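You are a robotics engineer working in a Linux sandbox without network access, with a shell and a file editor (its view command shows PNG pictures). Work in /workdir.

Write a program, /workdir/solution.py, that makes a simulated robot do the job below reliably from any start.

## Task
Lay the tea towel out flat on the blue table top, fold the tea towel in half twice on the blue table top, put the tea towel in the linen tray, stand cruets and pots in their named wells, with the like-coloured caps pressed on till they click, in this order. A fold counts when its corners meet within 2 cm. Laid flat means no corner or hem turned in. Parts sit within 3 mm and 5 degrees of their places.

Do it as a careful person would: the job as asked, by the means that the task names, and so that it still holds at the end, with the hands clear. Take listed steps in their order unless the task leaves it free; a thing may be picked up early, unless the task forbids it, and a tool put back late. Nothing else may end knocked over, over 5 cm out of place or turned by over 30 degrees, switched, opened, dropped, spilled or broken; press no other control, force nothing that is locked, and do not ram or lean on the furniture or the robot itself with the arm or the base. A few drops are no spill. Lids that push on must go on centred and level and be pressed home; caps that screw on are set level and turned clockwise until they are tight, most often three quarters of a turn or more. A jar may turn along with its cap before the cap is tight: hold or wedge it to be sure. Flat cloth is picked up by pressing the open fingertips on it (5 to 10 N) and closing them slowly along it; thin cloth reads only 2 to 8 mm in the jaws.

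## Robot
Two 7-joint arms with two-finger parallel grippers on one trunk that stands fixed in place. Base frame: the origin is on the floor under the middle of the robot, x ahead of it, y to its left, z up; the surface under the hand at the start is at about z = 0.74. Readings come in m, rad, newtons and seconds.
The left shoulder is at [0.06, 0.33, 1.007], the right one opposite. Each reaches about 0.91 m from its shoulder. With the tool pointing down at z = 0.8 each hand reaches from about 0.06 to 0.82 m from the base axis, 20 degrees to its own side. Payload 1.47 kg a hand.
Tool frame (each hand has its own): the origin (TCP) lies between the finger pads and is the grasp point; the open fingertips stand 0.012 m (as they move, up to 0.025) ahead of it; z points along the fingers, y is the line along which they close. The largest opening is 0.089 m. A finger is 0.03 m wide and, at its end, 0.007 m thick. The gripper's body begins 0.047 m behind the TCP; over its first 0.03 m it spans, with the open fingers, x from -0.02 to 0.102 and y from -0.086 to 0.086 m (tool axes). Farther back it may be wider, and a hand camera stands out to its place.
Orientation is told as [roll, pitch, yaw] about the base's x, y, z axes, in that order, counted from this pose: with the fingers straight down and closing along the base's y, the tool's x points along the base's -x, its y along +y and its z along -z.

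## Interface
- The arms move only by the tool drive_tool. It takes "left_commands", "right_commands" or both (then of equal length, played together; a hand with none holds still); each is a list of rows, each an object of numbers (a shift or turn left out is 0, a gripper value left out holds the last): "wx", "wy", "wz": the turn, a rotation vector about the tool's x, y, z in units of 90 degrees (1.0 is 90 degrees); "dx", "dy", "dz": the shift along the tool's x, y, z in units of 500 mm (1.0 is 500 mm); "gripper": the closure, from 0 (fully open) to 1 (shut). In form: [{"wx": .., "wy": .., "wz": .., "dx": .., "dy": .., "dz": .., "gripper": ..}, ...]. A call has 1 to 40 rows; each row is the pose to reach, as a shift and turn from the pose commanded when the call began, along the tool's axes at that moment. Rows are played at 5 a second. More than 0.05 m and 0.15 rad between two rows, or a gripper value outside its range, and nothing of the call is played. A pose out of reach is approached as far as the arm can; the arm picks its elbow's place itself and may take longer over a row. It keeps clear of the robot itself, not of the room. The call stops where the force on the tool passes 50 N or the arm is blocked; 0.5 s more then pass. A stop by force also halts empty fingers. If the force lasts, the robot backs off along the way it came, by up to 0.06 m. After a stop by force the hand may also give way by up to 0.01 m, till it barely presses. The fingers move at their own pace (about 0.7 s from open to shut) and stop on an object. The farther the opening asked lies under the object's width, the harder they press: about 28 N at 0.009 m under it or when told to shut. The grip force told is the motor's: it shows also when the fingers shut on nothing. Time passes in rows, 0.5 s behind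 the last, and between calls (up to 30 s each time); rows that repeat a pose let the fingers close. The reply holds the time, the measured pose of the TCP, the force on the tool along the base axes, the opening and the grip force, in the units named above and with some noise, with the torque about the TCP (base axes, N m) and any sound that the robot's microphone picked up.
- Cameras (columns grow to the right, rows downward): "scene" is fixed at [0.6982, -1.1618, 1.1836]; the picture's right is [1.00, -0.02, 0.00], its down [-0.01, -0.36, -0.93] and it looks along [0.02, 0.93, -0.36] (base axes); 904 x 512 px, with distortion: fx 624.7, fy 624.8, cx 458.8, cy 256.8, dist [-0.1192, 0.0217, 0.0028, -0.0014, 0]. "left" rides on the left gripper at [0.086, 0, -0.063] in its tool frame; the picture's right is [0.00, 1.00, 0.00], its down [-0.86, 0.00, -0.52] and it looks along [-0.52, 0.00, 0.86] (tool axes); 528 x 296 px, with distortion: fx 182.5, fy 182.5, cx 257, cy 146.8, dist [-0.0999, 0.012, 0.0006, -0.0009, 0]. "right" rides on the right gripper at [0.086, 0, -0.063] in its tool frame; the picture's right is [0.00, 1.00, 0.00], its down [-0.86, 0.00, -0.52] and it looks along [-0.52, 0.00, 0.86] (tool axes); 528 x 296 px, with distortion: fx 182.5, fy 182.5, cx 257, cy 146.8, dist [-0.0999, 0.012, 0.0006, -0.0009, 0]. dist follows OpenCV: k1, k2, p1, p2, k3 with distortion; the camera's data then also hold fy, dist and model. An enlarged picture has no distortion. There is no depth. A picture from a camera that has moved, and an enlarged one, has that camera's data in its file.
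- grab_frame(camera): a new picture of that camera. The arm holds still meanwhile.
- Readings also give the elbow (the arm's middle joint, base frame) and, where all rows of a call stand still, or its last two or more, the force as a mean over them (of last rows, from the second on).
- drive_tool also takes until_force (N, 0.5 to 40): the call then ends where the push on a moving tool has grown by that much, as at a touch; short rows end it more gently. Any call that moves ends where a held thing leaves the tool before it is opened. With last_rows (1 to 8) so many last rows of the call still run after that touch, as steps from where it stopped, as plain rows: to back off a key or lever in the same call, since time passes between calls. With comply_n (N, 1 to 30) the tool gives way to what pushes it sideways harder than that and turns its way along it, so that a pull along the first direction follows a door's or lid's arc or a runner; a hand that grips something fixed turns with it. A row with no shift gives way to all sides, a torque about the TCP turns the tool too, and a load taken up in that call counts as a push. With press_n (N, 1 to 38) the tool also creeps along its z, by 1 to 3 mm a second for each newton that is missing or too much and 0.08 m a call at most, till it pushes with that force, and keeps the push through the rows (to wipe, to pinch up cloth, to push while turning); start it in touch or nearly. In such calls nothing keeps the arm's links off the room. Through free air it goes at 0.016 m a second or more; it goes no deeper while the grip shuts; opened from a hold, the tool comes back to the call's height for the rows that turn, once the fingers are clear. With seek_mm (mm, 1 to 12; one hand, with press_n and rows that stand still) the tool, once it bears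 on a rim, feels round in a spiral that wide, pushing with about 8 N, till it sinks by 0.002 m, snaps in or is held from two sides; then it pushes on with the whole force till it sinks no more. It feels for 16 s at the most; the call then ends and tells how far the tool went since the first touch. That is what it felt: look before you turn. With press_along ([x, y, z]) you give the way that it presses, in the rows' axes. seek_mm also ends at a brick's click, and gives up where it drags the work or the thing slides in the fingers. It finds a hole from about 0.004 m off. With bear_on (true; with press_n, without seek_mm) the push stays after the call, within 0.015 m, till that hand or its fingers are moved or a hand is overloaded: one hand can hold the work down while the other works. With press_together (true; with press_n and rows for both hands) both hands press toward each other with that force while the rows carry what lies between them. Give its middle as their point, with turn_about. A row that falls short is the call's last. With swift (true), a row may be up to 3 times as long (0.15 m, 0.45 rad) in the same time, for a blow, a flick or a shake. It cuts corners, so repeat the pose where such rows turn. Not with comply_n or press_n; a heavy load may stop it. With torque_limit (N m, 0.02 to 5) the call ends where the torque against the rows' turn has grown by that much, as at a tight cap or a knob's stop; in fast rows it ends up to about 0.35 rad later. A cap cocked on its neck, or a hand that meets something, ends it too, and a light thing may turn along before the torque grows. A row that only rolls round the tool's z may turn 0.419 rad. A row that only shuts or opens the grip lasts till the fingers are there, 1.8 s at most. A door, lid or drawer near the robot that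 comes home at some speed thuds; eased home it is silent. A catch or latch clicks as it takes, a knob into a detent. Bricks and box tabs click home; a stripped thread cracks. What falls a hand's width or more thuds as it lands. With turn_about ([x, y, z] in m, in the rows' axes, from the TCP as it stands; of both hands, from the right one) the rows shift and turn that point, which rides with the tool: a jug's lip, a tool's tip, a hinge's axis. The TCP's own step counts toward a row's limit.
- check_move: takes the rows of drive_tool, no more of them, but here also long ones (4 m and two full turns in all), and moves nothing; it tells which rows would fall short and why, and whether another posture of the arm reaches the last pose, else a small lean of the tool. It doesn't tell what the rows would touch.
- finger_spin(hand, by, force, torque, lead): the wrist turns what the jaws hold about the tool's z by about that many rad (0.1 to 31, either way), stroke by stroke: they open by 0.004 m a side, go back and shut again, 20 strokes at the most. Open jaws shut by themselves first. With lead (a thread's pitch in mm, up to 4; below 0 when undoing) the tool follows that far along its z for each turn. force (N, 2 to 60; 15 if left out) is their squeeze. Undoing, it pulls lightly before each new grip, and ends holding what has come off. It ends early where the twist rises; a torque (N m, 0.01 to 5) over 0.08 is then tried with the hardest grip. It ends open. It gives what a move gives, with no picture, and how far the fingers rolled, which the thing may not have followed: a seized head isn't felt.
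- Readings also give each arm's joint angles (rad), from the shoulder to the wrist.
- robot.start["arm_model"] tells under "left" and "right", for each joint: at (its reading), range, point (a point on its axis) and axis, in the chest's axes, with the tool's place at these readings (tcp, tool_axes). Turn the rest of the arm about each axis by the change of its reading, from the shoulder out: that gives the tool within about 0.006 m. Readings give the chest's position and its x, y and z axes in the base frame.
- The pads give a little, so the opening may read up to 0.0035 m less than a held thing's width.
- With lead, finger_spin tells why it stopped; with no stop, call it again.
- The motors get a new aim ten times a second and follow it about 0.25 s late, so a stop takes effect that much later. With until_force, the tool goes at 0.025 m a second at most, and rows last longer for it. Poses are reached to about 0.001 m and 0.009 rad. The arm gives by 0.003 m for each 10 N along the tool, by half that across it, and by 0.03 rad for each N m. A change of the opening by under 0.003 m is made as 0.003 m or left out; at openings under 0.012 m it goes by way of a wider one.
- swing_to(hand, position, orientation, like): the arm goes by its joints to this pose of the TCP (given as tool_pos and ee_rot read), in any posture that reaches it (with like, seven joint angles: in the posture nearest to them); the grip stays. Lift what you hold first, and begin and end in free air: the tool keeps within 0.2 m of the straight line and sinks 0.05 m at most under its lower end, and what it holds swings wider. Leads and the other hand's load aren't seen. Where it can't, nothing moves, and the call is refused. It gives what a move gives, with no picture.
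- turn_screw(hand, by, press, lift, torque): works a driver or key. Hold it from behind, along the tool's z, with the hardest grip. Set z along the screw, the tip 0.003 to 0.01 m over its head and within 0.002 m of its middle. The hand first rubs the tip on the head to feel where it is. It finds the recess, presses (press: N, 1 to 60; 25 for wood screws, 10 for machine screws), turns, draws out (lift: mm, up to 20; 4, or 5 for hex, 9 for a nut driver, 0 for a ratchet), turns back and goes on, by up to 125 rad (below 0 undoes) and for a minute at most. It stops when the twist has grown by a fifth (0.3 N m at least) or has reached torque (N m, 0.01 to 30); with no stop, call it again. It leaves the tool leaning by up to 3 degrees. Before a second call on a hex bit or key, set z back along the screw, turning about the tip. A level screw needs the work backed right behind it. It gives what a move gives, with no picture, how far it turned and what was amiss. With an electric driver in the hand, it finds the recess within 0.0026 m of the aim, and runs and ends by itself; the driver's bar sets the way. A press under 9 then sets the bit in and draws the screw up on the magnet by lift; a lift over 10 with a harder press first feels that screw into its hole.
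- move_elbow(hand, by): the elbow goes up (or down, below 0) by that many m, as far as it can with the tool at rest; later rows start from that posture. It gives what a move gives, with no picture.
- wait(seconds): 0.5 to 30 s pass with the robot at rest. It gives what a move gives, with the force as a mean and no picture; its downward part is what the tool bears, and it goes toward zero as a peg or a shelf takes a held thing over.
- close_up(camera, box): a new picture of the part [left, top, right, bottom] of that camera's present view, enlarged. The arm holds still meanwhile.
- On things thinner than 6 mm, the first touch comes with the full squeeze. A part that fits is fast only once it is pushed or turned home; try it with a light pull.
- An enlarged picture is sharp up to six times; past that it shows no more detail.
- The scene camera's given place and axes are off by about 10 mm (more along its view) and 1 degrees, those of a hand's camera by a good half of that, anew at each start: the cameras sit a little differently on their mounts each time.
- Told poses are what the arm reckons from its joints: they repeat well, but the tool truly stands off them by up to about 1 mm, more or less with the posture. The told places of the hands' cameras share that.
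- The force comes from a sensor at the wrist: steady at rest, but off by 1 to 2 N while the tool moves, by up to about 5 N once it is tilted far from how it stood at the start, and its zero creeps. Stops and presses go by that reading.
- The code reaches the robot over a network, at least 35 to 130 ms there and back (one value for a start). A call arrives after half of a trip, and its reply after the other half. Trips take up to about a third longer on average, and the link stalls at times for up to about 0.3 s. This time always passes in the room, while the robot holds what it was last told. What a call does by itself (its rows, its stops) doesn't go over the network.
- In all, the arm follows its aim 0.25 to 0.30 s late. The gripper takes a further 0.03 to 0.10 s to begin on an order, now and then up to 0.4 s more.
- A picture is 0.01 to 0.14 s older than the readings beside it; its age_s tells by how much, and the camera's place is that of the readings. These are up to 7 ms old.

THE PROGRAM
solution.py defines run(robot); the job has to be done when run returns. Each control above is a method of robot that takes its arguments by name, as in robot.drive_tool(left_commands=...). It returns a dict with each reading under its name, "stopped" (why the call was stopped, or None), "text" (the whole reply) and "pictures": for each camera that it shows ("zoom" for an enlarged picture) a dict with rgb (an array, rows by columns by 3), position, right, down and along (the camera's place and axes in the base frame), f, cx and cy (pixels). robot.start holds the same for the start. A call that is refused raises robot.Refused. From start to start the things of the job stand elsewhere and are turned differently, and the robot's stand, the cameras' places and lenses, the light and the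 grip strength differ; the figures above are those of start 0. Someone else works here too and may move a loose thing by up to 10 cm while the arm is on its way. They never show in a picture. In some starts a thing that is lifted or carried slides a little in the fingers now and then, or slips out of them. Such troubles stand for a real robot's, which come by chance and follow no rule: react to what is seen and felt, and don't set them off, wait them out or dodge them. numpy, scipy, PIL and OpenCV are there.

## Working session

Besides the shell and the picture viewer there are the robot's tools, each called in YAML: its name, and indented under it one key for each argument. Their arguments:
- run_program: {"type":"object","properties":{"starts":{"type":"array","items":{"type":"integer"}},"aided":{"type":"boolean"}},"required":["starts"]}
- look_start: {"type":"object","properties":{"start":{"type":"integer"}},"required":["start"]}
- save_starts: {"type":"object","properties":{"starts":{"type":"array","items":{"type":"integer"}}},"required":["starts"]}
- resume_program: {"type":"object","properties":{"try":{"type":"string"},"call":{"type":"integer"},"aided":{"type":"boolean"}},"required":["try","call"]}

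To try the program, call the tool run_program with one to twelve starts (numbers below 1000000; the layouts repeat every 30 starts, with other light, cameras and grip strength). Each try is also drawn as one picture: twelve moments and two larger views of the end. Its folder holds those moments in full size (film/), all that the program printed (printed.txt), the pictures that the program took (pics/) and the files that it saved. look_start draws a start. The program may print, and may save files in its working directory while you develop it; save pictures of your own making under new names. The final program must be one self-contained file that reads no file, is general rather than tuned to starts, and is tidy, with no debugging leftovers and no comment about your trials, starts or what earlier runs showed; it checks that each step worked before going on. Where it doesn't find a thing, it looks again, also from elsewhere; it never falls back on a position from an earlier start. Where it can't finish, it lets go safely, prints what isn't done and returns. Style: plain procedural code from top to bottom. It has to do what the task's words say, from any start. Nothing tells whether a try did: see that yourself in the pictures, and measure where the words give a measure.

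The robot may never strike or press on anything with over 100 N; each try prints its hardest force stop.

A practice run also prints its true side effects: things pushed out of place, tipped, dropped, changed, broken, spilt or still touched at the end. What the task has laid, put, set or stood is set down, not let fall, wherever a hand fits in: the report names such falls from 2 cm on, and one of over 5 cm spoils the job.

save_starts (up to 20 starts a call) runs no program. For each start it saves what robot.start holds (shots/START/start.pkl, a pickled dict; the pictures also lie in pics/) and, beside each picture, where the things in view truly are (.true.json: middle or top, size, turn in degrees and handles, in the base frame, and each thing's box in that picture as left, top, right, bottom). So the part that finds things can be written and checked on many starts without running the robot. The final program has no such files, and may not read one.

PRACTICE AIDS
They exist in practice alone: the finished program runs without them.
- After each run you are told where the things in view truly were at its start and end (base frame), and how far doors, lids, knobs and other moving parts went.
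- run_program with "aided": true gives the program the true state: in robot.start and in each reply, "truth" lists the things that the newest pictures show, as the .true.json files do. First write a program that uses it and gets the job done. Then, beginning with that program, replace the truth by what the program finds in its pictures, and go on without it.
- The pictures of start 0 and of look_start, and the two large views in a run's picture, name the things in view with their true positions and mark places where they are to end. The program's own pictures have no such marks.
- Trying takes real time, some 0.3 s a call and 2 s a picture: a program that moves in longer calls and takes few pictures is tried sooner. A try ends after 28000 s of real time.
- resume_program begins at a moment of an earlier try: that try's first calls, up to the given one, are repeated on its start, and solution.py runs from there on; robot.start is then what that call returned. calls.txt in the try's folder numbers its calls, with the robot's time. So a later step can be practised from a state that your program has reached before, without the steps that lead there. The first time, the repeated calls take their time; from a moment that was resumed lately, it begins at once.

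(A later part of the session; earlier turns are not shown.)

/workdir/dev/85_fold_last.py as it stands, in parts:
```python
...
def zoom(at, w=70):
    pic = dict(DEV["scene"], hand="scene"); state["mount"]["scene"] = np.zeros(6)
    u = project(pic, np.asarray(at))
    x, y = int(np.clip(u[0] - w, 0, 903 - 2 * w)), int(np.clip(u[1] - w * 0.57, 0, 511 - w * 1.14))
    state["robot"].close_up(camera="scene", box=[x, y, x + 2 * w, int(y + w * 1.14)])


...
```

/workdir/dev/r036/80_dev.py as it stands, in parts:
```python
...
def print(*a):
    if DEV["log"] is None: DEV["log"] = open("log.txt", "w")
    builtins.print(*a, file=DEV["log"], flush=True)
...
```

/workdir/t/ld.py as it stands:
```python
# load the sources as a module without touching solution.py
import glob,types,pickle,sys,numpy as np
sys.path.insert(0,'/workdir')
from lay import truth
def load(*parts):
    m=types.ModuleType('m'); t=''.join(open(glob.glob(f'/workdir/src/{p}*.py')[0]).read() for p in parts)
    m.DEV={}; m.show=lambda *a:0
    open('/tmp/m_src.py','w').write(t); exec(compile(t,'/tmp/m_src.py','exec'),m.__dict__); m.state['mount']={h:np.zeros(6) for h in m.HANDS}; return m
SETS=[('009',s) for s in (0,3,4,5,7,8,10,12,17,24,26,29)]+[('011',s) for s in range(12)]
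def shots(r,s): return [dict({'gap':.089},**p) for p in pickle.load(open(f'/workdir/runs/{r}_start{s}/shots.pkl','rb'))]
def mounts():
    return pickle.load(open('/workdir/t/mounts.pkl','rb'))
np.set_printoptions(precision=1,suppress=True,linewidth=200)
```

```bash
cd /workdir && cat lgc.sh pm.py && for i in 2 3 4 5 6 8 9 10 11; do echo "== $i"; sed -n '/STAGE fold2/,/STAGE tray/p' runs/037_start$i/log.txt | grep -E "pinch|TORQUE|squeeze|GRIP|trail|open_ahead" | cut -c1-260; done
```

```text
#!/bin/bash
# compact log
grep -v '^[0-9]* \(look\|fly\|rise\|rest\)' runs/$1/log.txt | sed -E 's/<[a-z_]+//; s/ t[0-9]+\/[0-9]+//; s/STOP stopped in row [0-9]+ \((.)[a-z]+ hand\): the force on the tool changed by as much as was asked[^C]*/TOUCH\1 /' | cut -c1-${2:-200}
import sys,cv2,numpy as np,glob
# pm.py run cols width [pattern] [last] : montage of a run's pictures
fs=sorted(glob.glob(f'runs/{sys.argv[1]}/pics/*{sys.argv[4] if len(sys.argv)>4 else ""}*.png'))
if len(sys.argv)>5: fs=eval('fs['+sys.argv[5]+']')
cols,w=int(sys.argv[2]),int(sys.argv[3]); h=w*9//16; ims=[]
for f in fs:
    im=cv2.imread(f); s=min(w/im.shape[1],h/im.shape[0]); im=cv2.resize(im,None,fx=s,fy=s,interpolation=cv2.INTER_AREA)[:h,:w]
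    im=np.clip(im.astype(float)*min(2.2,205/np.percentile(im,95)),0,255).astype(np.uint8)
    o=np.zeros((h,w,3),np.uint8); o[:im.shape[0],:im.shape[1]]=im; cv2.putText(o,f.split('/')[-1][:-4],(3,12),0,0.45,(0,255,255),1); ims.append(o)
while len(ims)%cols: ims.append(np.zeros_like(ims[0]))
cv2.imwrite('v.png',np.vstack([np.hstack(ims[i:i+cols]) for i in range(0,len(ims),cols)]))
== 2
161 fly<pinch t313/1243 L[511,84,814] F[0,0,0] g79.6/0 R[503,-79,814] F[0,0,0] g80.1/0 C[[314,-118,1],[-4,-106,2],[-5,-108,4],[310,-121,4]] o0.50
162 pinch<fold t314/1245 L[510,84,768] F[0,0,0] g79.6/0 R[503,-80,768] F[0,0,0] g80.1/0 C[[314,-118,1],[-4,-106,2],[-5,-108,4],[310,-121,4]] o0.50
163 pinch<fold t324/1307 L[515,82,767] F[0,0,17] g13.9/27 R[506,-76,767] F[-1,1,16] g11.6/26 C[[282,-120,1],[35,-110,2],[34,-112,4],[277,-123,5]] o0.40
TORQUE [([0.2, 0.04, -0.03], array([ 4.8, -2.1, -0.6])), ([-0.11, 0.1, -0.04], array([ 3.3,  3. , -0.8]))]
164 squeeze<pinch t326/1318 L[514,82,768] F[2,-1,12] g13.6/26 R[506,-76,767] F[0,2,11] g11.6/26 C[[282,-120,1],[35,-110,2],[34,-112,4],[277,-122,5]] o0.40
165 set_gap<pinch t327/1325 L[514,82,768] F[2,-1,12] g13.6/26 R[506,-76,767] F[0,2,11] g11.6/26 C[[282,-120,1],[35,-110,2],[34,-112,4],[277,-122,5]] o0.40
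GRIP 0.08 16 [0.0136, 0.0116]
167 trail<fold t329/1351 L[467,84,930] F[0,-1,0] g8.0/26 R[462,-76,932] F[0,0,0] g10.9/23 C[[188,-8,2],[64,-13,3],[105,-111,57],[117,-94,37]] o0.12
168 trail<fold t332/1372 L[281,78,863] F[0,-1,0] g8.0/26 R[281,-77,863] F[0,0,0] g10.4/23 C[[-13,35,21],[-124,34,-95],[-66,-113,-11],[-66,-96,-32]] o0.12
169 trail<fold t335/1402 L[504,78,777] F[0,-1,2] g8.0/26 R[505,-77,778] F[0,0,0] g10.4/23 C[[-74,59,8],[-42,43,25],[43,-119,1],[25,-93,1]] o0.30
170 open_ahead<fold t337/1414 L[554,77,777] F[0,-1,0] g60.4/0 R[554,-77,778] F[0,0,0] g60.0/0 C[[-69,57,2],[-36,52,21],[43,-112,1],[27,-90,1]] o0.34
171 rise<open_ahead t339/1421 L[554,78,965] F[0,0,0] g60.0/0 R[554,-77,965] F[0,0,0] g59.7/0 C[[-66,56,-10],[-36,53,19],[43,-112,1],[27,-90,1]] o0.34
== 3
208 fly<pinch t394/1496 L[553,61,815] F[0,0,0] g59.6/0 R[548,-98,815] F[0,0,0] g60.4/0 C[[318,-114,3],[1,-104,2],[-15,-94,1],[299,-124,3]] o0.50
209 pinch<fold t396/1501 L[552,62,768] F[0,0,0] g59.6/0 R[548,-98,768] F[0,0,0] g60.4/0 C[[318,-114,3],[1,-104,2],[-15,-94,1],[299,-124,3]] o0.50
210 pinch<fold t400/1534 L[555,57,767] F[-6,0,20] g12.0/25 R[550,-96,767] F[-5,0,20] g12.0/24 C[[303,-115,3],[29,-108,2],[12,-98,1],[275,-122,3]] o0.43
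TORQUE [([0.08, 0.22, 0.02], array([ 2.4, -4.2, -1.1])), ([-0.15, 0.22, -0.01], array([ 2.2,  2.8, -0.8]))]
211 squeeze<pinch t401/1547 L[555,57,767] F[-3,-1,14] g12.0/25 R[550,-96,767] F[-2,1,15] g11.6/24 C[[303,-115,3],[29,-108,2],[12,-98,1],[275,-122,3]] o0.43
212 set_gap<pinch t402/1553 L[555,57,767] F[-3,-1,14] g12.0/25 R[550,-96,767] F[-2,1,15] g11.6/24 C[[303,-115,3],[29,-108,2],[12,-98,1],[275,-122,3]] o0.43
GRIP 0.06 20 [0.012, 0.0116]
214 trail<fold t405/1577 L[512,60,932] F[0,0,-1] g11.6/24 R[507,-95,933] F[0,0,0] g11.2/23 C[[237,-10,3],[34,-18,6],[100,-94,24],[100,-104,42]] o0.20
215 trail<fold t407/1596 L[326,54,867] F[0,0,0] g11.6/24 R[326,-96,867] F[0,0,0] g11.2/23 C[[69,52,3],[-49,68,-156],[-76,-101,-41],[-70,-104,-25]] o0.18
216 trail<fold t410/1620 L[553,56,776] F[-1,0,0] g11.6/24 R[554,-94,777] F[0,0,0] g11.2/23 C[[-18,143,-104],[-44,119,-85],[16,-110,1],[37,-117,1]] o0.32
217 open_ahead<fold t412/1633 L[603,56,776] F[-1,0,0] g59.6/0 R[604,-94,777] F[0,0,0] g59.6/0 C[[-22,142,-108],[-47,118,-87],[18,-112,1],[38,-119,1]] o0.34
218 rise<open_ahead t414/1639 L[603,56,966] F[0,0,-1] g59.6/0 R[604,-95,965] F[0,0,0] g59.6/0 C[[-23,142,-108],[-47,118,-87],[18,-112,1],[38,-119,1]] o0.34
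== 4
151 fly<pinch t321/1485 L[516,82,815] F[0,0,0] g69.6/0 R[509,-81,816] F[0,0,0] g70.0/0 C[[307,-124,8],[-7,-107,10],[-3,-107,1],[314,-120,1]] o0.51
152 pinch<fold t322/1488 L[514,80,768] F[0,0,0] g69.6/0 R[508,-81,767] F[1,0,0] g70.0/0 C[[307,-124,8],[-7,-107,10],[-3,-107,1],[314,-120,1]] o0.51
153 pinch<fold t329/1539 L[518,78,767] F[-2,0,16] g11.2/24 R[515,-77,767] F[2,0,16] g4.1/7 C[[276,-127,7],[28,-109,9],[23,-107,2],[293,-123,1]] o0.42
TORQUE [([0.0, 0.14, 0.0], array([ 3.4, -2.2, -1.2])), ([-0.07, 0.03, 0.01], array([ 6.3,  3.3, -0.9]))]
154 squeeze<pinch t335/1583 L[518,78,767] F[0,-2,11] g11.2/24 R[514,-77,767] F[4,2,11] g4.1/7 C[[276,-127,7],[28,-109,9],[22,-107,2],[293,-123,1]] o0.42
155 set_gap<pinch t336/1591 L[518,78,767] F[0,-2,10] g11.2/23 R[514,-77,767] F[4,2,11] g4.1/7 C[[276,-127,7],[28,-109,9],[22,-107,2],[293,-123,1]] o0.42
GRIP 0.07 16 [0.0112, 0.0041]
157 trail<fold t338/1616 L[474,80,931] F[0,0,0] g10.4/21 R[466,-77,928] F[1,0,-1] g3.6/7 C[[128,-120,39],[92,-106,38],[109,-103,19],[121,-113,19]] o0.07
158 trail<fold t341/1637 L[287,76,861] F[0,0,0] g10.4/21 R[287,-76,862] F[0,0,0] g3.6/7 C[[-58,-117,-27],[-96,-114,-25],[-80,-111,-45],[-68,-113,-46]] o0.07
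159 trail<fold t344/1665 L[509,77,777] F[0,0,0] g10.4/21 R[509,-77,776] F[0,0,0] g4.1/7 C[[32,-130,1],[22,-117,12],[6,-115,2],[10,-123,1]] o0.25
160 open_ahead<fold t346/1679 L[558,76,777] F[0,0,1] g60.3/0 R[559,-77,777] F[0,0,0] g60.1/0 C[[31,-130,1],[21,-117,12],[5,-115,2],[10,-123,1]] o0.27
161 rise<open_ahead t348/1686 L[558,76,965] F[0,0,0] g60.3/0 R[558,-78,965] F[0,0,0] g60.1/0 C[[31,-130,1],[21,-117,12],[5,-115,2],[10,-123,1]] o0.27
== 5
222 fly<pinch t411/1633 L[497,34,815] F[0,0,0] g79.5/0 R[494,-129,816] F[0,0,0] g79.5/0 C[[357,-117,1],[39,-111,4],[21,-91,1],[332,-120,2]] o0.52
223 pinch<fold t413/1637 L[499,35,768] F[0,0,0] g79.5/0 R[493,-129,768] F[0,0,0] g79.5/0 C[[357,-117,1],[39,-111,4],[21,-91,1],[332,-120,2]] o0.52
224 pinch<fold t422/1709 L[503,31,767] F[2,0,15] g10.0/24 R[496,-127,767] F[-2,0,17] g4.7/12 C[[328,-122,1],[80,-115,4],[62,-97,1],[295,-125,2]] o0.41
TORQUE [([-0.05, -0.04, -0.01], array([ 5. , -3.4, -1. ])), ([-0.14, 0.03, -0.01], array([ 3.3,  2.1, -0.7]))]
225 squeeze<pinch t424/1720 L[502,31,767] F[3,-1,10] g9.5/24 R[496,-127,767] F[0,1,11] g4.0/28 C[[327,-123,1],[80,-115,4],[62,-97,1],[293,-126,2]] o0.41
226 set_gap<pinch t425/1727 L[502,31,767] F[3,-1,10] g9.5/23 R[496,-127,767] F[0,1,11] g4.0/28 C[[327,-123,1],[80,-115,4],[62,-97,1],[293,-126,2]] o0.41
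GRIP 0.08 16 [0.0095, 0.004]
228 trail<fold t427/1752 L[455,33,935] F[0,0,-1] g4.5/8 R[451,-126,936] F[0,0,0] g4.0/28 C[[160,-120,35],[122,-114,65],[133,-94,53],[152,-125,68]] o0.07
229 trail<fold t430/1783 L[182,29,869] F[0,0,-1] g4.5/8 R[183,-126,868] F[0,0,0] g4.0/28 C[[-109,-125,-30],[-131,-120,0],[-130,-98,-12],[-119,-129,3]] o0.07
230 trail<fold t434/1818 L[463,28,777] F[0,0,1] g4.5/8 R[462,-128,776] F[-1,-1,2] g4.0/28 C[[38,-130,1],[54,-123,7],[38,-106,3],[78,-134,1]] o0.22
231 open_ahead<fold t436/1829 L[513,28,776] F[0,1,0] g59.5/0 R[513,-128,775] F[0,0,0] g60.5/0 C[[37,-130,1],[58,-124,9],[41,-107,3],[76,-134,1]] o0.27
232 rise<open_ahead t438/1835 L[512,28,965] F[0,0,0] g59.5/0 R[512,-128,965] F[0,0,0] g60.5/0 C[[37,-130,1],[58,-124,10],[41,-107,3],[76,-134,1]] o0.27
== 6
197 fly<pinch t400/1658 L[497,144,815] F[0,1,0] g60.0/0 R[490,-20,817] F[1,0,-1] g60.5/0 C[[350,-116,1],[32,-104,1],[29,-106,2],[344,-120,1]] o0.50
198 pinch<fold t401/1662 L[498,145,768] F[0,1,0] g60.0/0 R[491,-20,768] F[0,0,-1] g60.5/0 C[[350,-116,1],[32,-104,1],[29,-106,2],[344,-120,1]] o0.50
199 pinch<fold t407/1707 L[500,141,767] F[-4,0,20] g11.5/26 R[492,-16,767] F[-4,0,19] g12.0/26 C[[331,-118,1],[59,-106,1],[56,-108,2],[318,-121,3]] o0.42
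TORQUE [([-0.08, 0.21, -0.01], array([ 2.5, -3.2, -0.9])), ([-0.18, 0.34, -0.06], array([ 0.7,  4.4, -0.9]))]
200 squeeze<pinch t408/1716 L[500,141,767] F[-2,0,14] g11.5/26 R[492,-16,767] F[-2,0,16] g12.0/26 C[[331,-118,1],[59,-106,1],[56,-108,2],[318,-121,3]] o0.42
201 set_gap<pinch t409/1722 L[500,141,767] F[-2,0,14] g11.5/26 R[491,-16,767] F[-3,0,16] g12.0/26 C[[331,-118,1],[59,-106,1],[56,-108,2],[318,-121,3]] o0.42
GRIP 0.06 20 [0.0115, 0.012]
203 trail<fold t412/1743 L[456,143,931] F[0,1,0] g10.8/24 R[451,-17,929] F[0,0,-1] g9.9/26 C[[261,-17,1],[73,-25,3],[134,-109,44],[135,-102,28]] o0.19
204 trail<fold t414/1764 L[233,136,863] F[0,1,0] g10.8/23 R[232,-18,863] F[1,0,-1] g9.9/25 C[[92,67,1],[5,-1,2],[-73,-119,-20],[-51,-98,-38]] o0.22
205 trail<fold t418/1800 L[458,137,776] F[0,0,1] g10.8/24 R[458,-16,776] F[0,-1,-1] g9.9/26 C[[117,75,1],[22,1,1],[33,-123,1],[16,-109,1]] o0.28
206 open_ahead<fold t420/1812 L[508,138,776] F[0,0,0] g59.6/0 R[508,-16,776] F[0,0,0] g60.5/0 C[[115,75,1],[22,0,1],[32,-122,1],[15,-109,1]] o0.30
207 rise<open_ahead t423/1818 L[508,137,965] F[0,1,0] g59.6/0 R[509,-17,965] F[0,0,0] g60.5/0 C[[115,75,1],[22,0,1],[32,-122,1],[16,-109,1]] o0.30
== 8
287 fly<pinch t542/2371 L[497,181,815] F[1,0,0] g80.0/0 R[492,22,816] F[1,0,0] g80.0/0 C[[345,-116,8],[30,-112,5],[28,-111,1],[344,-117,1]] o0.51
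288 pinch<fold t543/2373 L[497,182,768] F[1,0,0] g80.0/0 R[492,20,768] F[1,0,0] g80.0/0 C[[345,-116,8],[30,-112,5],[28,-111,1],[344,-117,1]] o0.51
289 pinch<fold t548/2409 L[500,180,767] F[0,0,16] g10.7/18 R[497,24,767] F[1,0,17] g7.1/25 C[[311,-118,8],[73,-113,5],[69,-112,1],[311,-119,1]] o0.40
TORQUE [([0.02, 0.22, 0.02], array([ 3.4, -2.3, -1.4])), ([-0.1, 0.08, 0.0], array([ 4.9,  3.6, -1.2]))]
290 squeeze<pinch t550/2420 L[499,180,767] F[3,-1,9] g10.5/18 R[497,24,767] F[2,1,12] g7.1/25 C[[311,-118,8],[73,-113,5],[69,-112,1],[311,-119,1]] o0.39
291 set_gap<pinch t551/2426 L[499,180,767] F[3,-1,9] g10.5/18 R[497,24,767] F[3,1,12] g7.1/25 C[[311,-118,8],[73,-113,5],[69,-112,1],[311,-119,1]] o0.39
GRIP 0.08 16 [0.0105, 0.0071]
293 trail<fold t554/2451 L[455,180,934] F[1,0,0] g6.7/23 R[451,24,931] F[0,0,0] g6.1/22 C[[159,-117,45],[118,-111,52],[120,-110,40],[144,-113,40]] o0.06
294 trail<fold t556/2467 L[238,175,863] F[0,0,0] g6.7/23 R[235,24,864] F[1,0,0] g6.1/21 C[[-62,-120,-22],[-94,-115,-15],[-90,-112,-27],[-73,-116,-26]] o0.06
295 trail<fold t559/2490 L[460,176,777] F[0,0,2] g7.1/24 R[460,24,778] F[0,0,2] g6.1/22 C[[39,-123,1],[39,-118,10],[31,-116,7],[33,-118,6]] o0.21
296 open_ahead<fold t561/2501 L[510,176,776] F[1,0,0] g60.1/0 R[510,23,778] F[0,0,0] g59.6/0 C[[38,-123,1],[37,-118,11],[30,-116,7],[32,-118,6]] o0.25
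297 rise<open_ahead t563/2504 L[508,175,966] F[1,0,0] g60.1/0 R[509,23,965] F[1,0,0] g59.6/0 C[[38,-123,1],[37,-118,11],[30,-116,7],[32,-118,6]] o0.25
== 9
190 fly<pinch t354/1369 L[561,-19,816] F[1,0,0] g59.5/0 R[555,-185,814] F[0,0,0] g60.0/0 C[[312,-118,1],[-5,-111,2],[-2,-115,6],[309,-118,13]] o0.51
191 pinch<fold t355/1373 L[561,-19,768] F[1,0,0] g59.5/0 R[555,-186,768] F[0,0,0] g60.0/0 C[[312,-118,1],[-5,-111,2],[-2,-115,6],[309,-118,13]] o0.51
192 pinch<fold t359/1408 L[563,-23,767] F[-1,0,19] g12.0/25 R[558,-183,767] F[-4,0,20] g12.5/25 C[[296,-120,1],[23,-114,2],[25,-117,6],[285,-120,12]] o0.43
TORQUE [([0.09, 0.3, -0.01], array([ 2.7, -4.2, -1.2])), ([-0.16, 0.26, -0.04], array([ 3.4,  2. , -0.7]))]
193 squeeze<pinch t361/1419 L[563,-23,767] F[2,-1,14] g12.0/25 R[558,-183,767] F[-2,1,14] g12.5/24 C[[296,-120,1],[23,-114,2],[25,-117,6],[285,-120,12]] o0.43
194 set_gap<pinch t362/1427 L[563,-23,767] F[1,-1,14] g12.0/24 R[558,-183,767] F[-2,1,14] g12.5/24 C[[296,-120,1],[23,-114,2],[25,-117,6],[285,-120,12]] o0.43
GRIP 0.06 20 [0.012, 0.0125]
196 trail<fold t364/1450 L[520,-19,927] F[0,0,-1] g12.0/25 R[513,-180,929] F[0,0,0] g12.0/24 C[[222,-28,1],[30,-19,5],[91,-117,38],[123,-112,25]] o0.19
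197 trail<fold t366/1466 L[331,-21,864] F[1,0,-1] g12.0/25 R[331,-178,863] F[0,0,0] g12.0/24 C[[52,26,1],[-54,33,-37],[-69,-112,-27],[-41,-97,-31]] o0.17
198 trail<fold t369/1485 L[556,-23,776] F[1,0,-1] g12.0/25 R[557,-177,778] F[0,1,0] g12.0/24 C[[-49,152,-92],[-67,130,-67],[24,-121,5],[10,-116,1]] o0.35
199 open_ahead<fold t371/1497 L[606,-22,776] F[1,0,-1] g60.0/0 R[607,-178,778] F[0,0,0] g60.0/0 C[[-35,152,-96],[-62,128,-72],[23,-118,6],[10,-116,1]] o0.36
200 rise<open_ahead t374/1507 L[605,-23,965] F[1,0,-1] g60.0/0 R[606,-177,965] F[0,0,0] g60.0/0 C[[-37,152,-96],[-63,128,-72],[23,-118,6],[10,-116,1]] o0.36
== 10
193 fly<pinch t357/1330 L[558,21,814] F[0,1,0] g69.4/0 R[555,-140,815] F[0,0,1] g70.1/0 C[[315,-118,1],[-3,-108,1],[-2,-111,2],[314,-120,4]] o0.50
194 pinch<fold t358/1332 L[559,21,768] F[-1,1,0] g69.4/0 R[554,-142,768] F[0,0,1] g70.1/0 C[[315,-118,1],[-3,-108,1],[-2,-111,2],[314,-120,4]] o0.50
195 pinch<fold t366/1395 L[564,18,767] F[0,0,15] g11.2/18 R[557,-138,767] F[-3,0,16] g3.8/9 C[[301,-117,1],[32,-114,2],[44,-123,2],[293,-120,4]] o0.42
TORQUE [([-0.07, -0.07, 0.02], array([ 4.9, -3.1, -0.7])), ([-0.07, 0.06, -0.01], array([ 3.3,  2.4, -1.1]))]
196 squeeze<pinch t367/1406 L[563,18,767] F[2,-1,10] g11.2/18 R[556,-138,767] F[-1,1,13] g3.5/27 C[[301,-117,1],[32,-114,2],[44,-123,2],[293,-120,4]] o0.42
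197 set_gap<pinch t368/1411 L[563,18,767] F[2,-1,10] g11.2/18 R[556,-138,767] F[-1,1,12] g3.5/28 C[[301,-117,1],[32,-114,2],[44,-123,2],[293,-120,4]] o0.42
GRIP 0.07 16 [0.0112, 0.0035]
199 trail<fold t370/1431 L[517,21,928] F[-1,0,0] g3.2/27 R[512,-136,930] F[0,1,0] g3.5/28 C[[138,-101,9],[105,-115,41],[108,-123,60],[154,-109,30]] o0.09
200 trail<fold t373/1447 L[328,16,862] F[0,1,0] g3.2/28 R[329,-137,863] F[0,0,1] g3.5/28 C[[-61,-104,-61],[-84,-116,-26],[-80,-125,-8],[-65,-115,-40]] o0.07
201 trail<fold t376/1474 L[552,17,779] F[-1,0,2] g3.5/27 R[552,-136,777] F[0,0,3] g3.5/28 C[[-6,-100,1],[26,-114,7],[44,-127,3],[16,-113,1]] o0.25
202 open_ahead<fold t378/1487 L[603,17,778] F[-1,0,0] g59.5/0 R[601,-136,777] F[0,0,1] g60.2/0 C[[-7,-100,1],[25,-114,7],[44,-127,4],[16,-113,1]] o0.28
203 rise<open_ahead t380/1494 L[601,17,965] F[-1,1,0] g59.5/0 R[601,-136,964] F[0,0,0] g60.2/0 C[[-7,-100,1],[25,-114,7],[44,-127,4],[16,-113,1]] o0.28
== 11
290 fly<pinch t554/2302 L[558,64,815] F[-1,0,0] g80.0/0 R[530,-100,816] F[-1,0,1] g80.0/0 C[[295,-149,3],[-20,-106,1],[-44,-69,5],[260,-155,5]] o0.53
291 pinch<fold t556/2304 L[557,63,768] F[0,0,0] g80.0/0 R[530,-100,768] F[-1,0,1] g80.0/0 C[[295,-149,3],[-20,-106,1],[-44,-69,5],[260,-155,5]] o0.53
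292 pinch<fold t564/2347 L[561,61,767] F[-2,0,16] g4.5/9 R[534,-98,767] F[-1,0,17] g13.4/27 C[[270,-142,2],[13,-107,1],[-8,-71,5],[232,-147,5]] o0.41
TORQUE [([0.01, -0.04, 0.01], array([ 3.3, -2.5, -1.1])), ([-0.06, -0.04, 0.02], array([ 4.4,  2.3, -0.7]))]
293 squeeze<pinch t570/2386 L[561,61,767] F[0,-2,11] g4.5/9 R[533,-98,768] F[1,1,10] g13.4/28 C[[270,-142,2],[13,-107,1],[-8,-71,5],[232,-147,6]] o0.41
294 set_gap<pinch t571/2393 L[561,61,767] F[0,-2,11] g4.5/9 R[533,-98,768] F[1,2,10] g13.4/26 C[[270,-142,2],[13,-107,1],[-8,-71,5],[232,-147,6]] o0.41
GRIP 0.08 16 [0.0045, 0.0134]
296 trail<fold t574/2413 L[516,68,935] F[-1,-1,0] g4.5/9 R[488,-92,935] F[-1,1,1] g3.8/28 C[[80,-113,27],[70,-86,39],[56,-71,29],[84,-123,65]] o0.08
297 trail<fold t577/2427 L[328,69,867] F[0,0,0] g4.5/9 R[328,-89,866] F[-1,0,1] g3.8/28 C[[-68,-111,-41],[-82,-83,-31],[-98,-71,-41],[-60,-120,-3]] o0.08
298 trail<fold t580/2444 L[556,70,778] F[-1,0,1] g4.5/9 R[558,-88,780] F[-2,0,6] g3.8/28 C[[30,-119,1],[31,-94,4],[13,-81,4],[71,-127,1]] o0.22
299 open_ahead<fold t583/2459 L[607,70,778] F[-1,0,0] g59.2/0 R[607,-90,777] F[-1,0,1] g60.2/0 C[[30,-120,1],[31,-94,4],[14,-77,4],[70,-127,1]] o0.27
300 rise<open_ahead t585/2463 L[606,70,965] F[-1,0,0] g59.2/0 R[606,-90,966] F[-1,0,0] g60.2/0 C[[30,-120,1],[31,-94,4],[13,-77,4],[70,-127,1]] o0.27
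```

```bash
cd /workdir && ls runs/037_start2/pics | head -100 | tr '\n' ' '
```

```text
000_left.json 000_left.png 000_right.json 000_right.png 000_scene.json 000_scene.png 005_left.json 005_left.png 006_right.json 006_right.png 009_left.json 009_left.png 010_right.json 010_right.png 013_zoom.json 013_zoom.png 014_zoom.json 014_zoom.png 015_zoom.json 015_zoom.png 016_zoom.json 016_zoom.png 017_zoom.json 017_zoom.png 018_zoom.json 018_zoom.png 020_zoom.json 020_zoom.png 022_zoom.json 022_zoom.png 023_zoom.json 023_zoom.png 024_zoom.json 024_zoom.png 025_zoom.json 025_zoom.png 026_zoom.json 026_zoom.png 028_zoom.json 028_zoom.png 029_zoom.json 029_zoom.png 031_zoom.json 031_zoom.png 032_zoom.json 032_zoom.png 033_zoom.json 033_zoom.png 034_zoom.json 034_zoom.png 039_zoom.json 039_zoom.png 040_zoom.json 040_zoom.png 041_zoom.json 041_zoom.png 044_zoom.json 044_zoom.png 045_zoom.json 045_zoom.png 046_zoom.json 046_zoom.png 048_zoom.json 048_zoom.png 049_zoom.json 049_zoom.png 050_zoom.json 050_zoom.png 056_left.json 056_left.png 060_zoom.json 060_zoom.png 062_zoom.json 062_zoom.png 065_zoom.json 065_zoom.png 080_zoom.json 080_zoom.png 092_left.json 092_left.png 094_left.json 094_left.png 097_left.json 097_left.png 099_left.json 099_left.png 101_left.json 101_left.png 115_zoom.json 115_zoom.png 126_right.json 126_right.png 128_right.json 128_right.png 130_right.json 130_right.png 132_right.json 132_right.png 134_right.json 134_right.png # notes
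```

```bash
cd /workdir && cat mont.py; F=""; for i in 2 3 4 5 6 8 9 10 11; do n=$(grep -A1 -E "^GRIP 0.0[678] (16|20)" runs/037_start$i/log.txt | head -0); python3 - <<EOF
import glob,json
fs=sorted(glob.glob('runs/037_start$i/pics/*zoom.json'))
sc=[f for f in fs if abs(json.load(open(f)).get('position',[0,0,0])[1])>0.9]
print($i,[f.split('/')[-1][:3] for f in sc])
EOF
done
```

```text
import sys,cv2,numpy as np
# mont.py cols width files...
cols,w=int(sys.argv[1]),int(sys.argv[2]); h=w*2//3; ims=[]
for f in sys.argv[3:]:
    im=cv2.imread(f); s=min(w/im.shape[1],h/im.shape[0]); im=cv2.resize(im,None,fx=s,fy=s,interpolation=cv2.INTER_AREA)[:h,:w]
    im=np.clip(im.astype(float)*min(2.2,205/np.percentile(im,95)),0,255).astype(np.uint8)
    o=np.zeros((h,w,3),np.uint8); o[:im.shape[0],:im.shape[1]]=im; cv2.putText(o,f.replace('runs/','').replace('pics/','')[:-4],(3,12),0,0.45,(0,255,255),1); ims.append(o)
while len(ims)%cols: ims.append(np.zeros_like(ims[0]))
cv2.imwrite('v.png',np.vstack([np.hstack(ims[i:i+cols]) for i in range(0,len(ims),cols)]))
2 ['172', '201', '222']
3 ['072', '224', '252', '272', '382']
4 ['162', '191', '211', '329', '374']
5 ['239', '268', '287']
6 ['212', '240', '260', '379', '398']
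8 ['210', '310', '338', '357', '473', '490']
9 ['202', '230', '250']
10 ['206', '234', '254', '343']
11 ['089', '160', '314', '342', '361', '458', '483']
```

```bash
cd /workdir && python3 mont.py 3 600 runs/037_start2/pics/201_zoom.png runs/037_start3/pics/252_zoom.png runs/037_start4/pics/191_zoom.png runs/037_start5/pics/268_zoom.png runs/037_start6/pics/240_zoom.png runs/037_start8/pics/338_zoom.png runs/037_start9/pics/230_zoom.png runs/037_start10/pics/234_zoom.png runs/037_start11/pics/342_zoom.png
```

```text
(no output)
```

View /workdir/v.png

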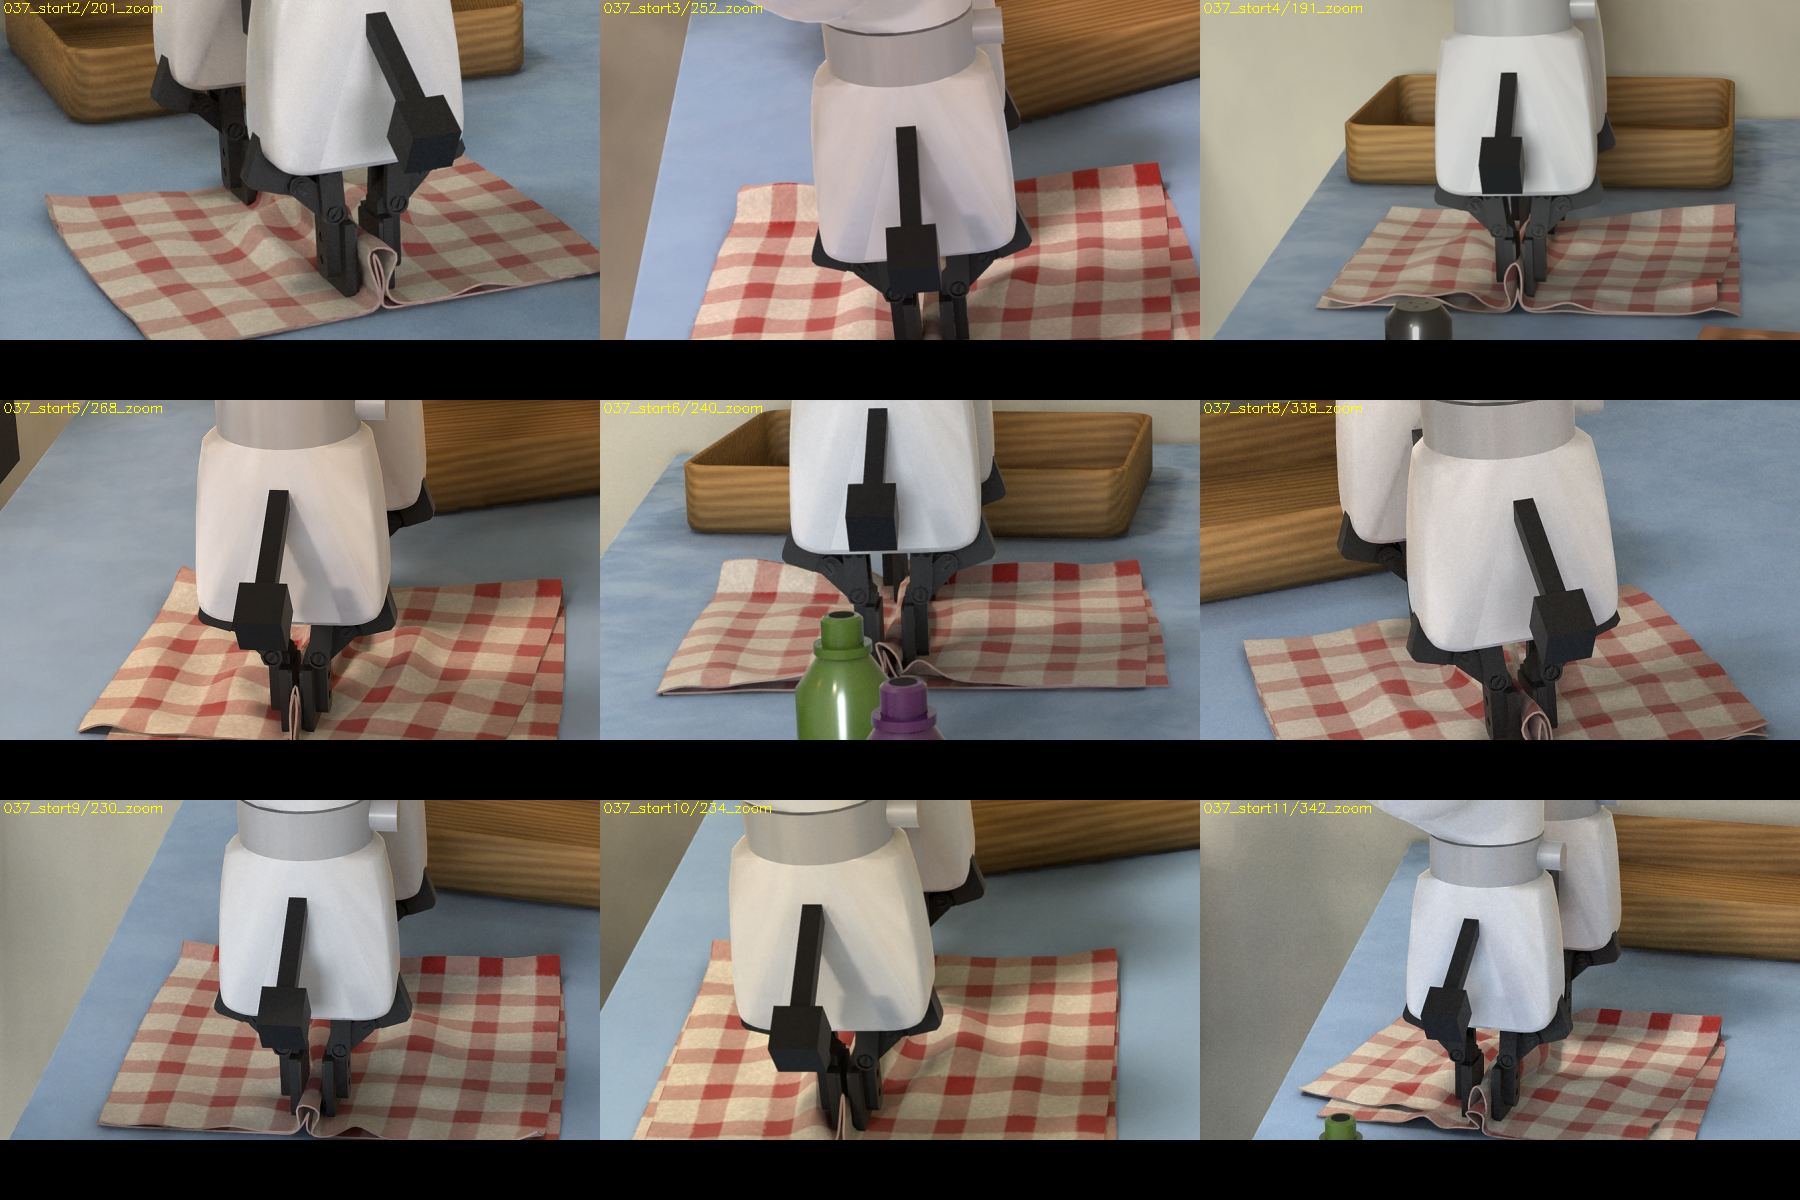

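```bash
cd /workdir && python3 - <<'EOF'
import cv2,numpy as np
L=[(2,201,(380,275)),(4,191,(318,285)),(5,268,(297,300)),(6,240,(290,262)),(9,230,(308,305)),(11,342,(275,300))]
out=[]
for s,n,(x,y) in L:
    im=cv2.imread(f'runs/037_start{s}/pics/{n:03d}_zoom.png'); k=im.shape[1]/600
    x,y=int(x*k),int(y*k); r=int(55*k)
    im=cv2.copyMakeBorder(im,r,r,r,r,0)
    c=im[y:y+2*r,x:x+2*r]; c=cv2.resize(c,(520,520),interpolation=cv2.INTER_CUBIC)
    c=np.clip(c.astype(float)*min(2.2,215/np.percentile(c,95)),0,255).astype(np.uint8)
    cv2.putText(c,str(s),(5,20),0,0.7,(0,255,255),2); out.append(c)
cv2.imwrite('v.png',np.vstack([np.hstack(out[:3]),np.hstack(out[3:])]))
EOF
```

```text
(no output)
```

View /workdir/v.png

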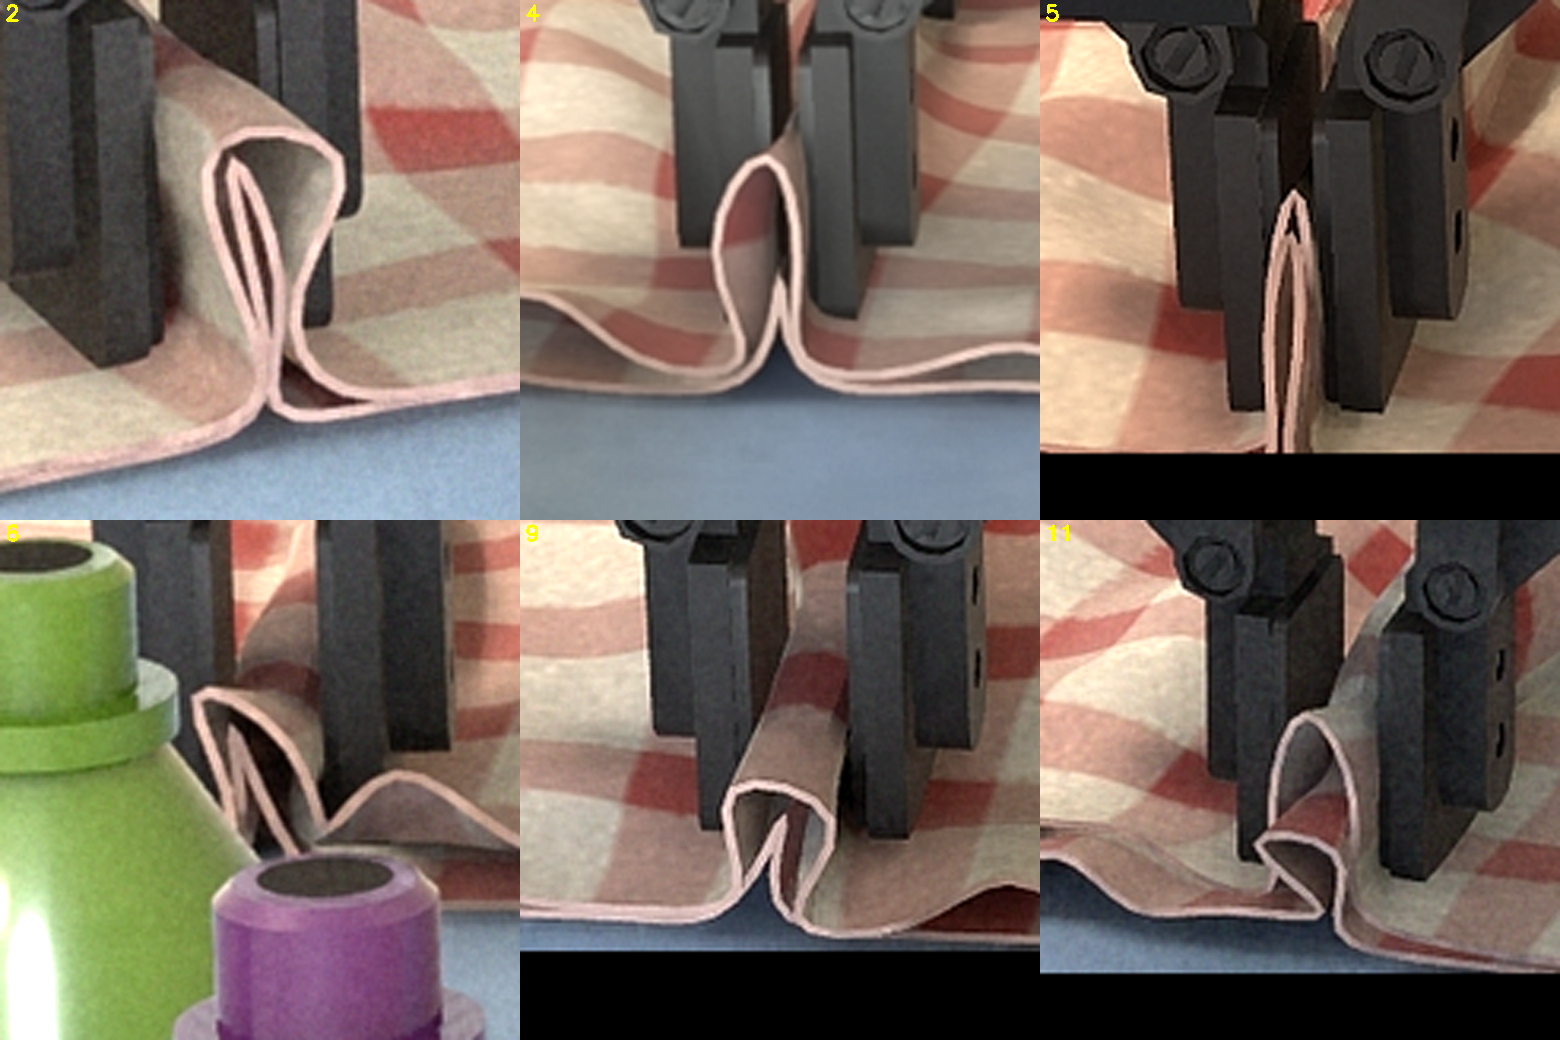

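```bash
cd /workdir && cat tops.py; python3 - <<'EOF'
import pickle
s=pickle.load(open('runs/037_start2/shots.pkl','rb'))
print([(x.get('tag'),x['rgb'].shape,x.get('n')) for x in s if x.get('tag') in('top','tray')])
EOF
```

```text
# tops.py run starts last : overhead shots, rectified, with true corners
import sys,pickle,numpy as np,cv2
sys.path.insert(0,'/workdir/t')
from ld import load
m=load(10,20,30,35,40); rows=[]; last=int(sys.argv[3]); W=int(sys.argv[4]) if len(sys.argv)>4 else 380
for s in sys.argv[2].split(','):
    S=[p for p in pickle.load(open(f'runs/{sys.argv[1]}_start{s}/shots.pkl','rb')) if p.get('tag') in ('top','tray')]; row=[]
    m.state['mount']=next(p for p in S if 'mount' in p)['mount']
    for p in S[-last:]:
        c=np.array(next(t for t in p['truth'] if t['name']=='tea towel')['own_corners']); mid=np.array(next(t for t in p['truth'] if t['name']=='tea towel')['centre'][:2])
        r=0.28 if np.ptp(c[:,0])>0.4 else 0.2 if np.ptp(c[:,:2],axis=0).max()>0.2 else 0.16; cell=2*r/W
        im=m.flatten(p,p['rgb'],mid,r,cell,0.004)[0][:W,:W,::-1].astype(float); im=np.clip(im*min(2.2,215/np.percentile(im,97)),0,255).astype(np.uint8).copy()
        for i,k in enumerate(c):
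            q=(int((mid[1]+r-k[1])/cell),int((mid[0]+r-k[0])/cell)); cv2.circle(im,q,2,(0,255,255),1); cv2.putText(im,str(i),q,0,0.4,(0,255,255))
        cv2.putText(im,s,(3,15),0,0.6,(0,255,0),2); row.append(im)
    while len(row)<last: row.append(np.zeros((W,W,3),np.uint8))
    rows.append(np.hstack(row))
if last==1:
    while len(rows)%4: rows.append(rows[0]*0)
    rows=[np.hstack(rows[i:i+4]) for i in range(0,len(rows),4)]
cv2.imwrite('v.png',np.vstack(rows))
[('top', (296, 528, 3), 135), ('top', (296, 528, 3), 150), ('top', (296, 528, 3), 160), ('top', (296, 528, 3), 175), ('tray', (296, 528, 3), None)]
```

```bash
cd /workdir && python3 - <<'EOF'
import cv2,numpy as np
out=[]
for s,n in [(2,172),(2,201),(6,212),(10,206),(5,239),(1,0)]:
    if n==0:
        import glob,json
        fs=sorted(glob.glob('runs/037_start1/pics/*zoom.json')); n=int([f for f in fs if abs(json.load(open(f))['position'][1])>0.9][0].split('/')[-1][:3])
    c=cv2.imread(f'runs/037_start{s}/pics/{n:03d}_zoom.png')
    c=np.clip(c.astype(float)*min(2.2,215/np.percentile(c,95)),0,255).astype(np.uint8)
    cv2.putText(c,str(s),(5,20),0,0.7,(0,255,255),2); out.append(cv2.resize(c,(904,512)))
cv2.imwrite('v.png',np.vstack([np.hstack(out[i:i+2]) for i in (0,2,4)]))
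EOF
```

```text
(no output)
```

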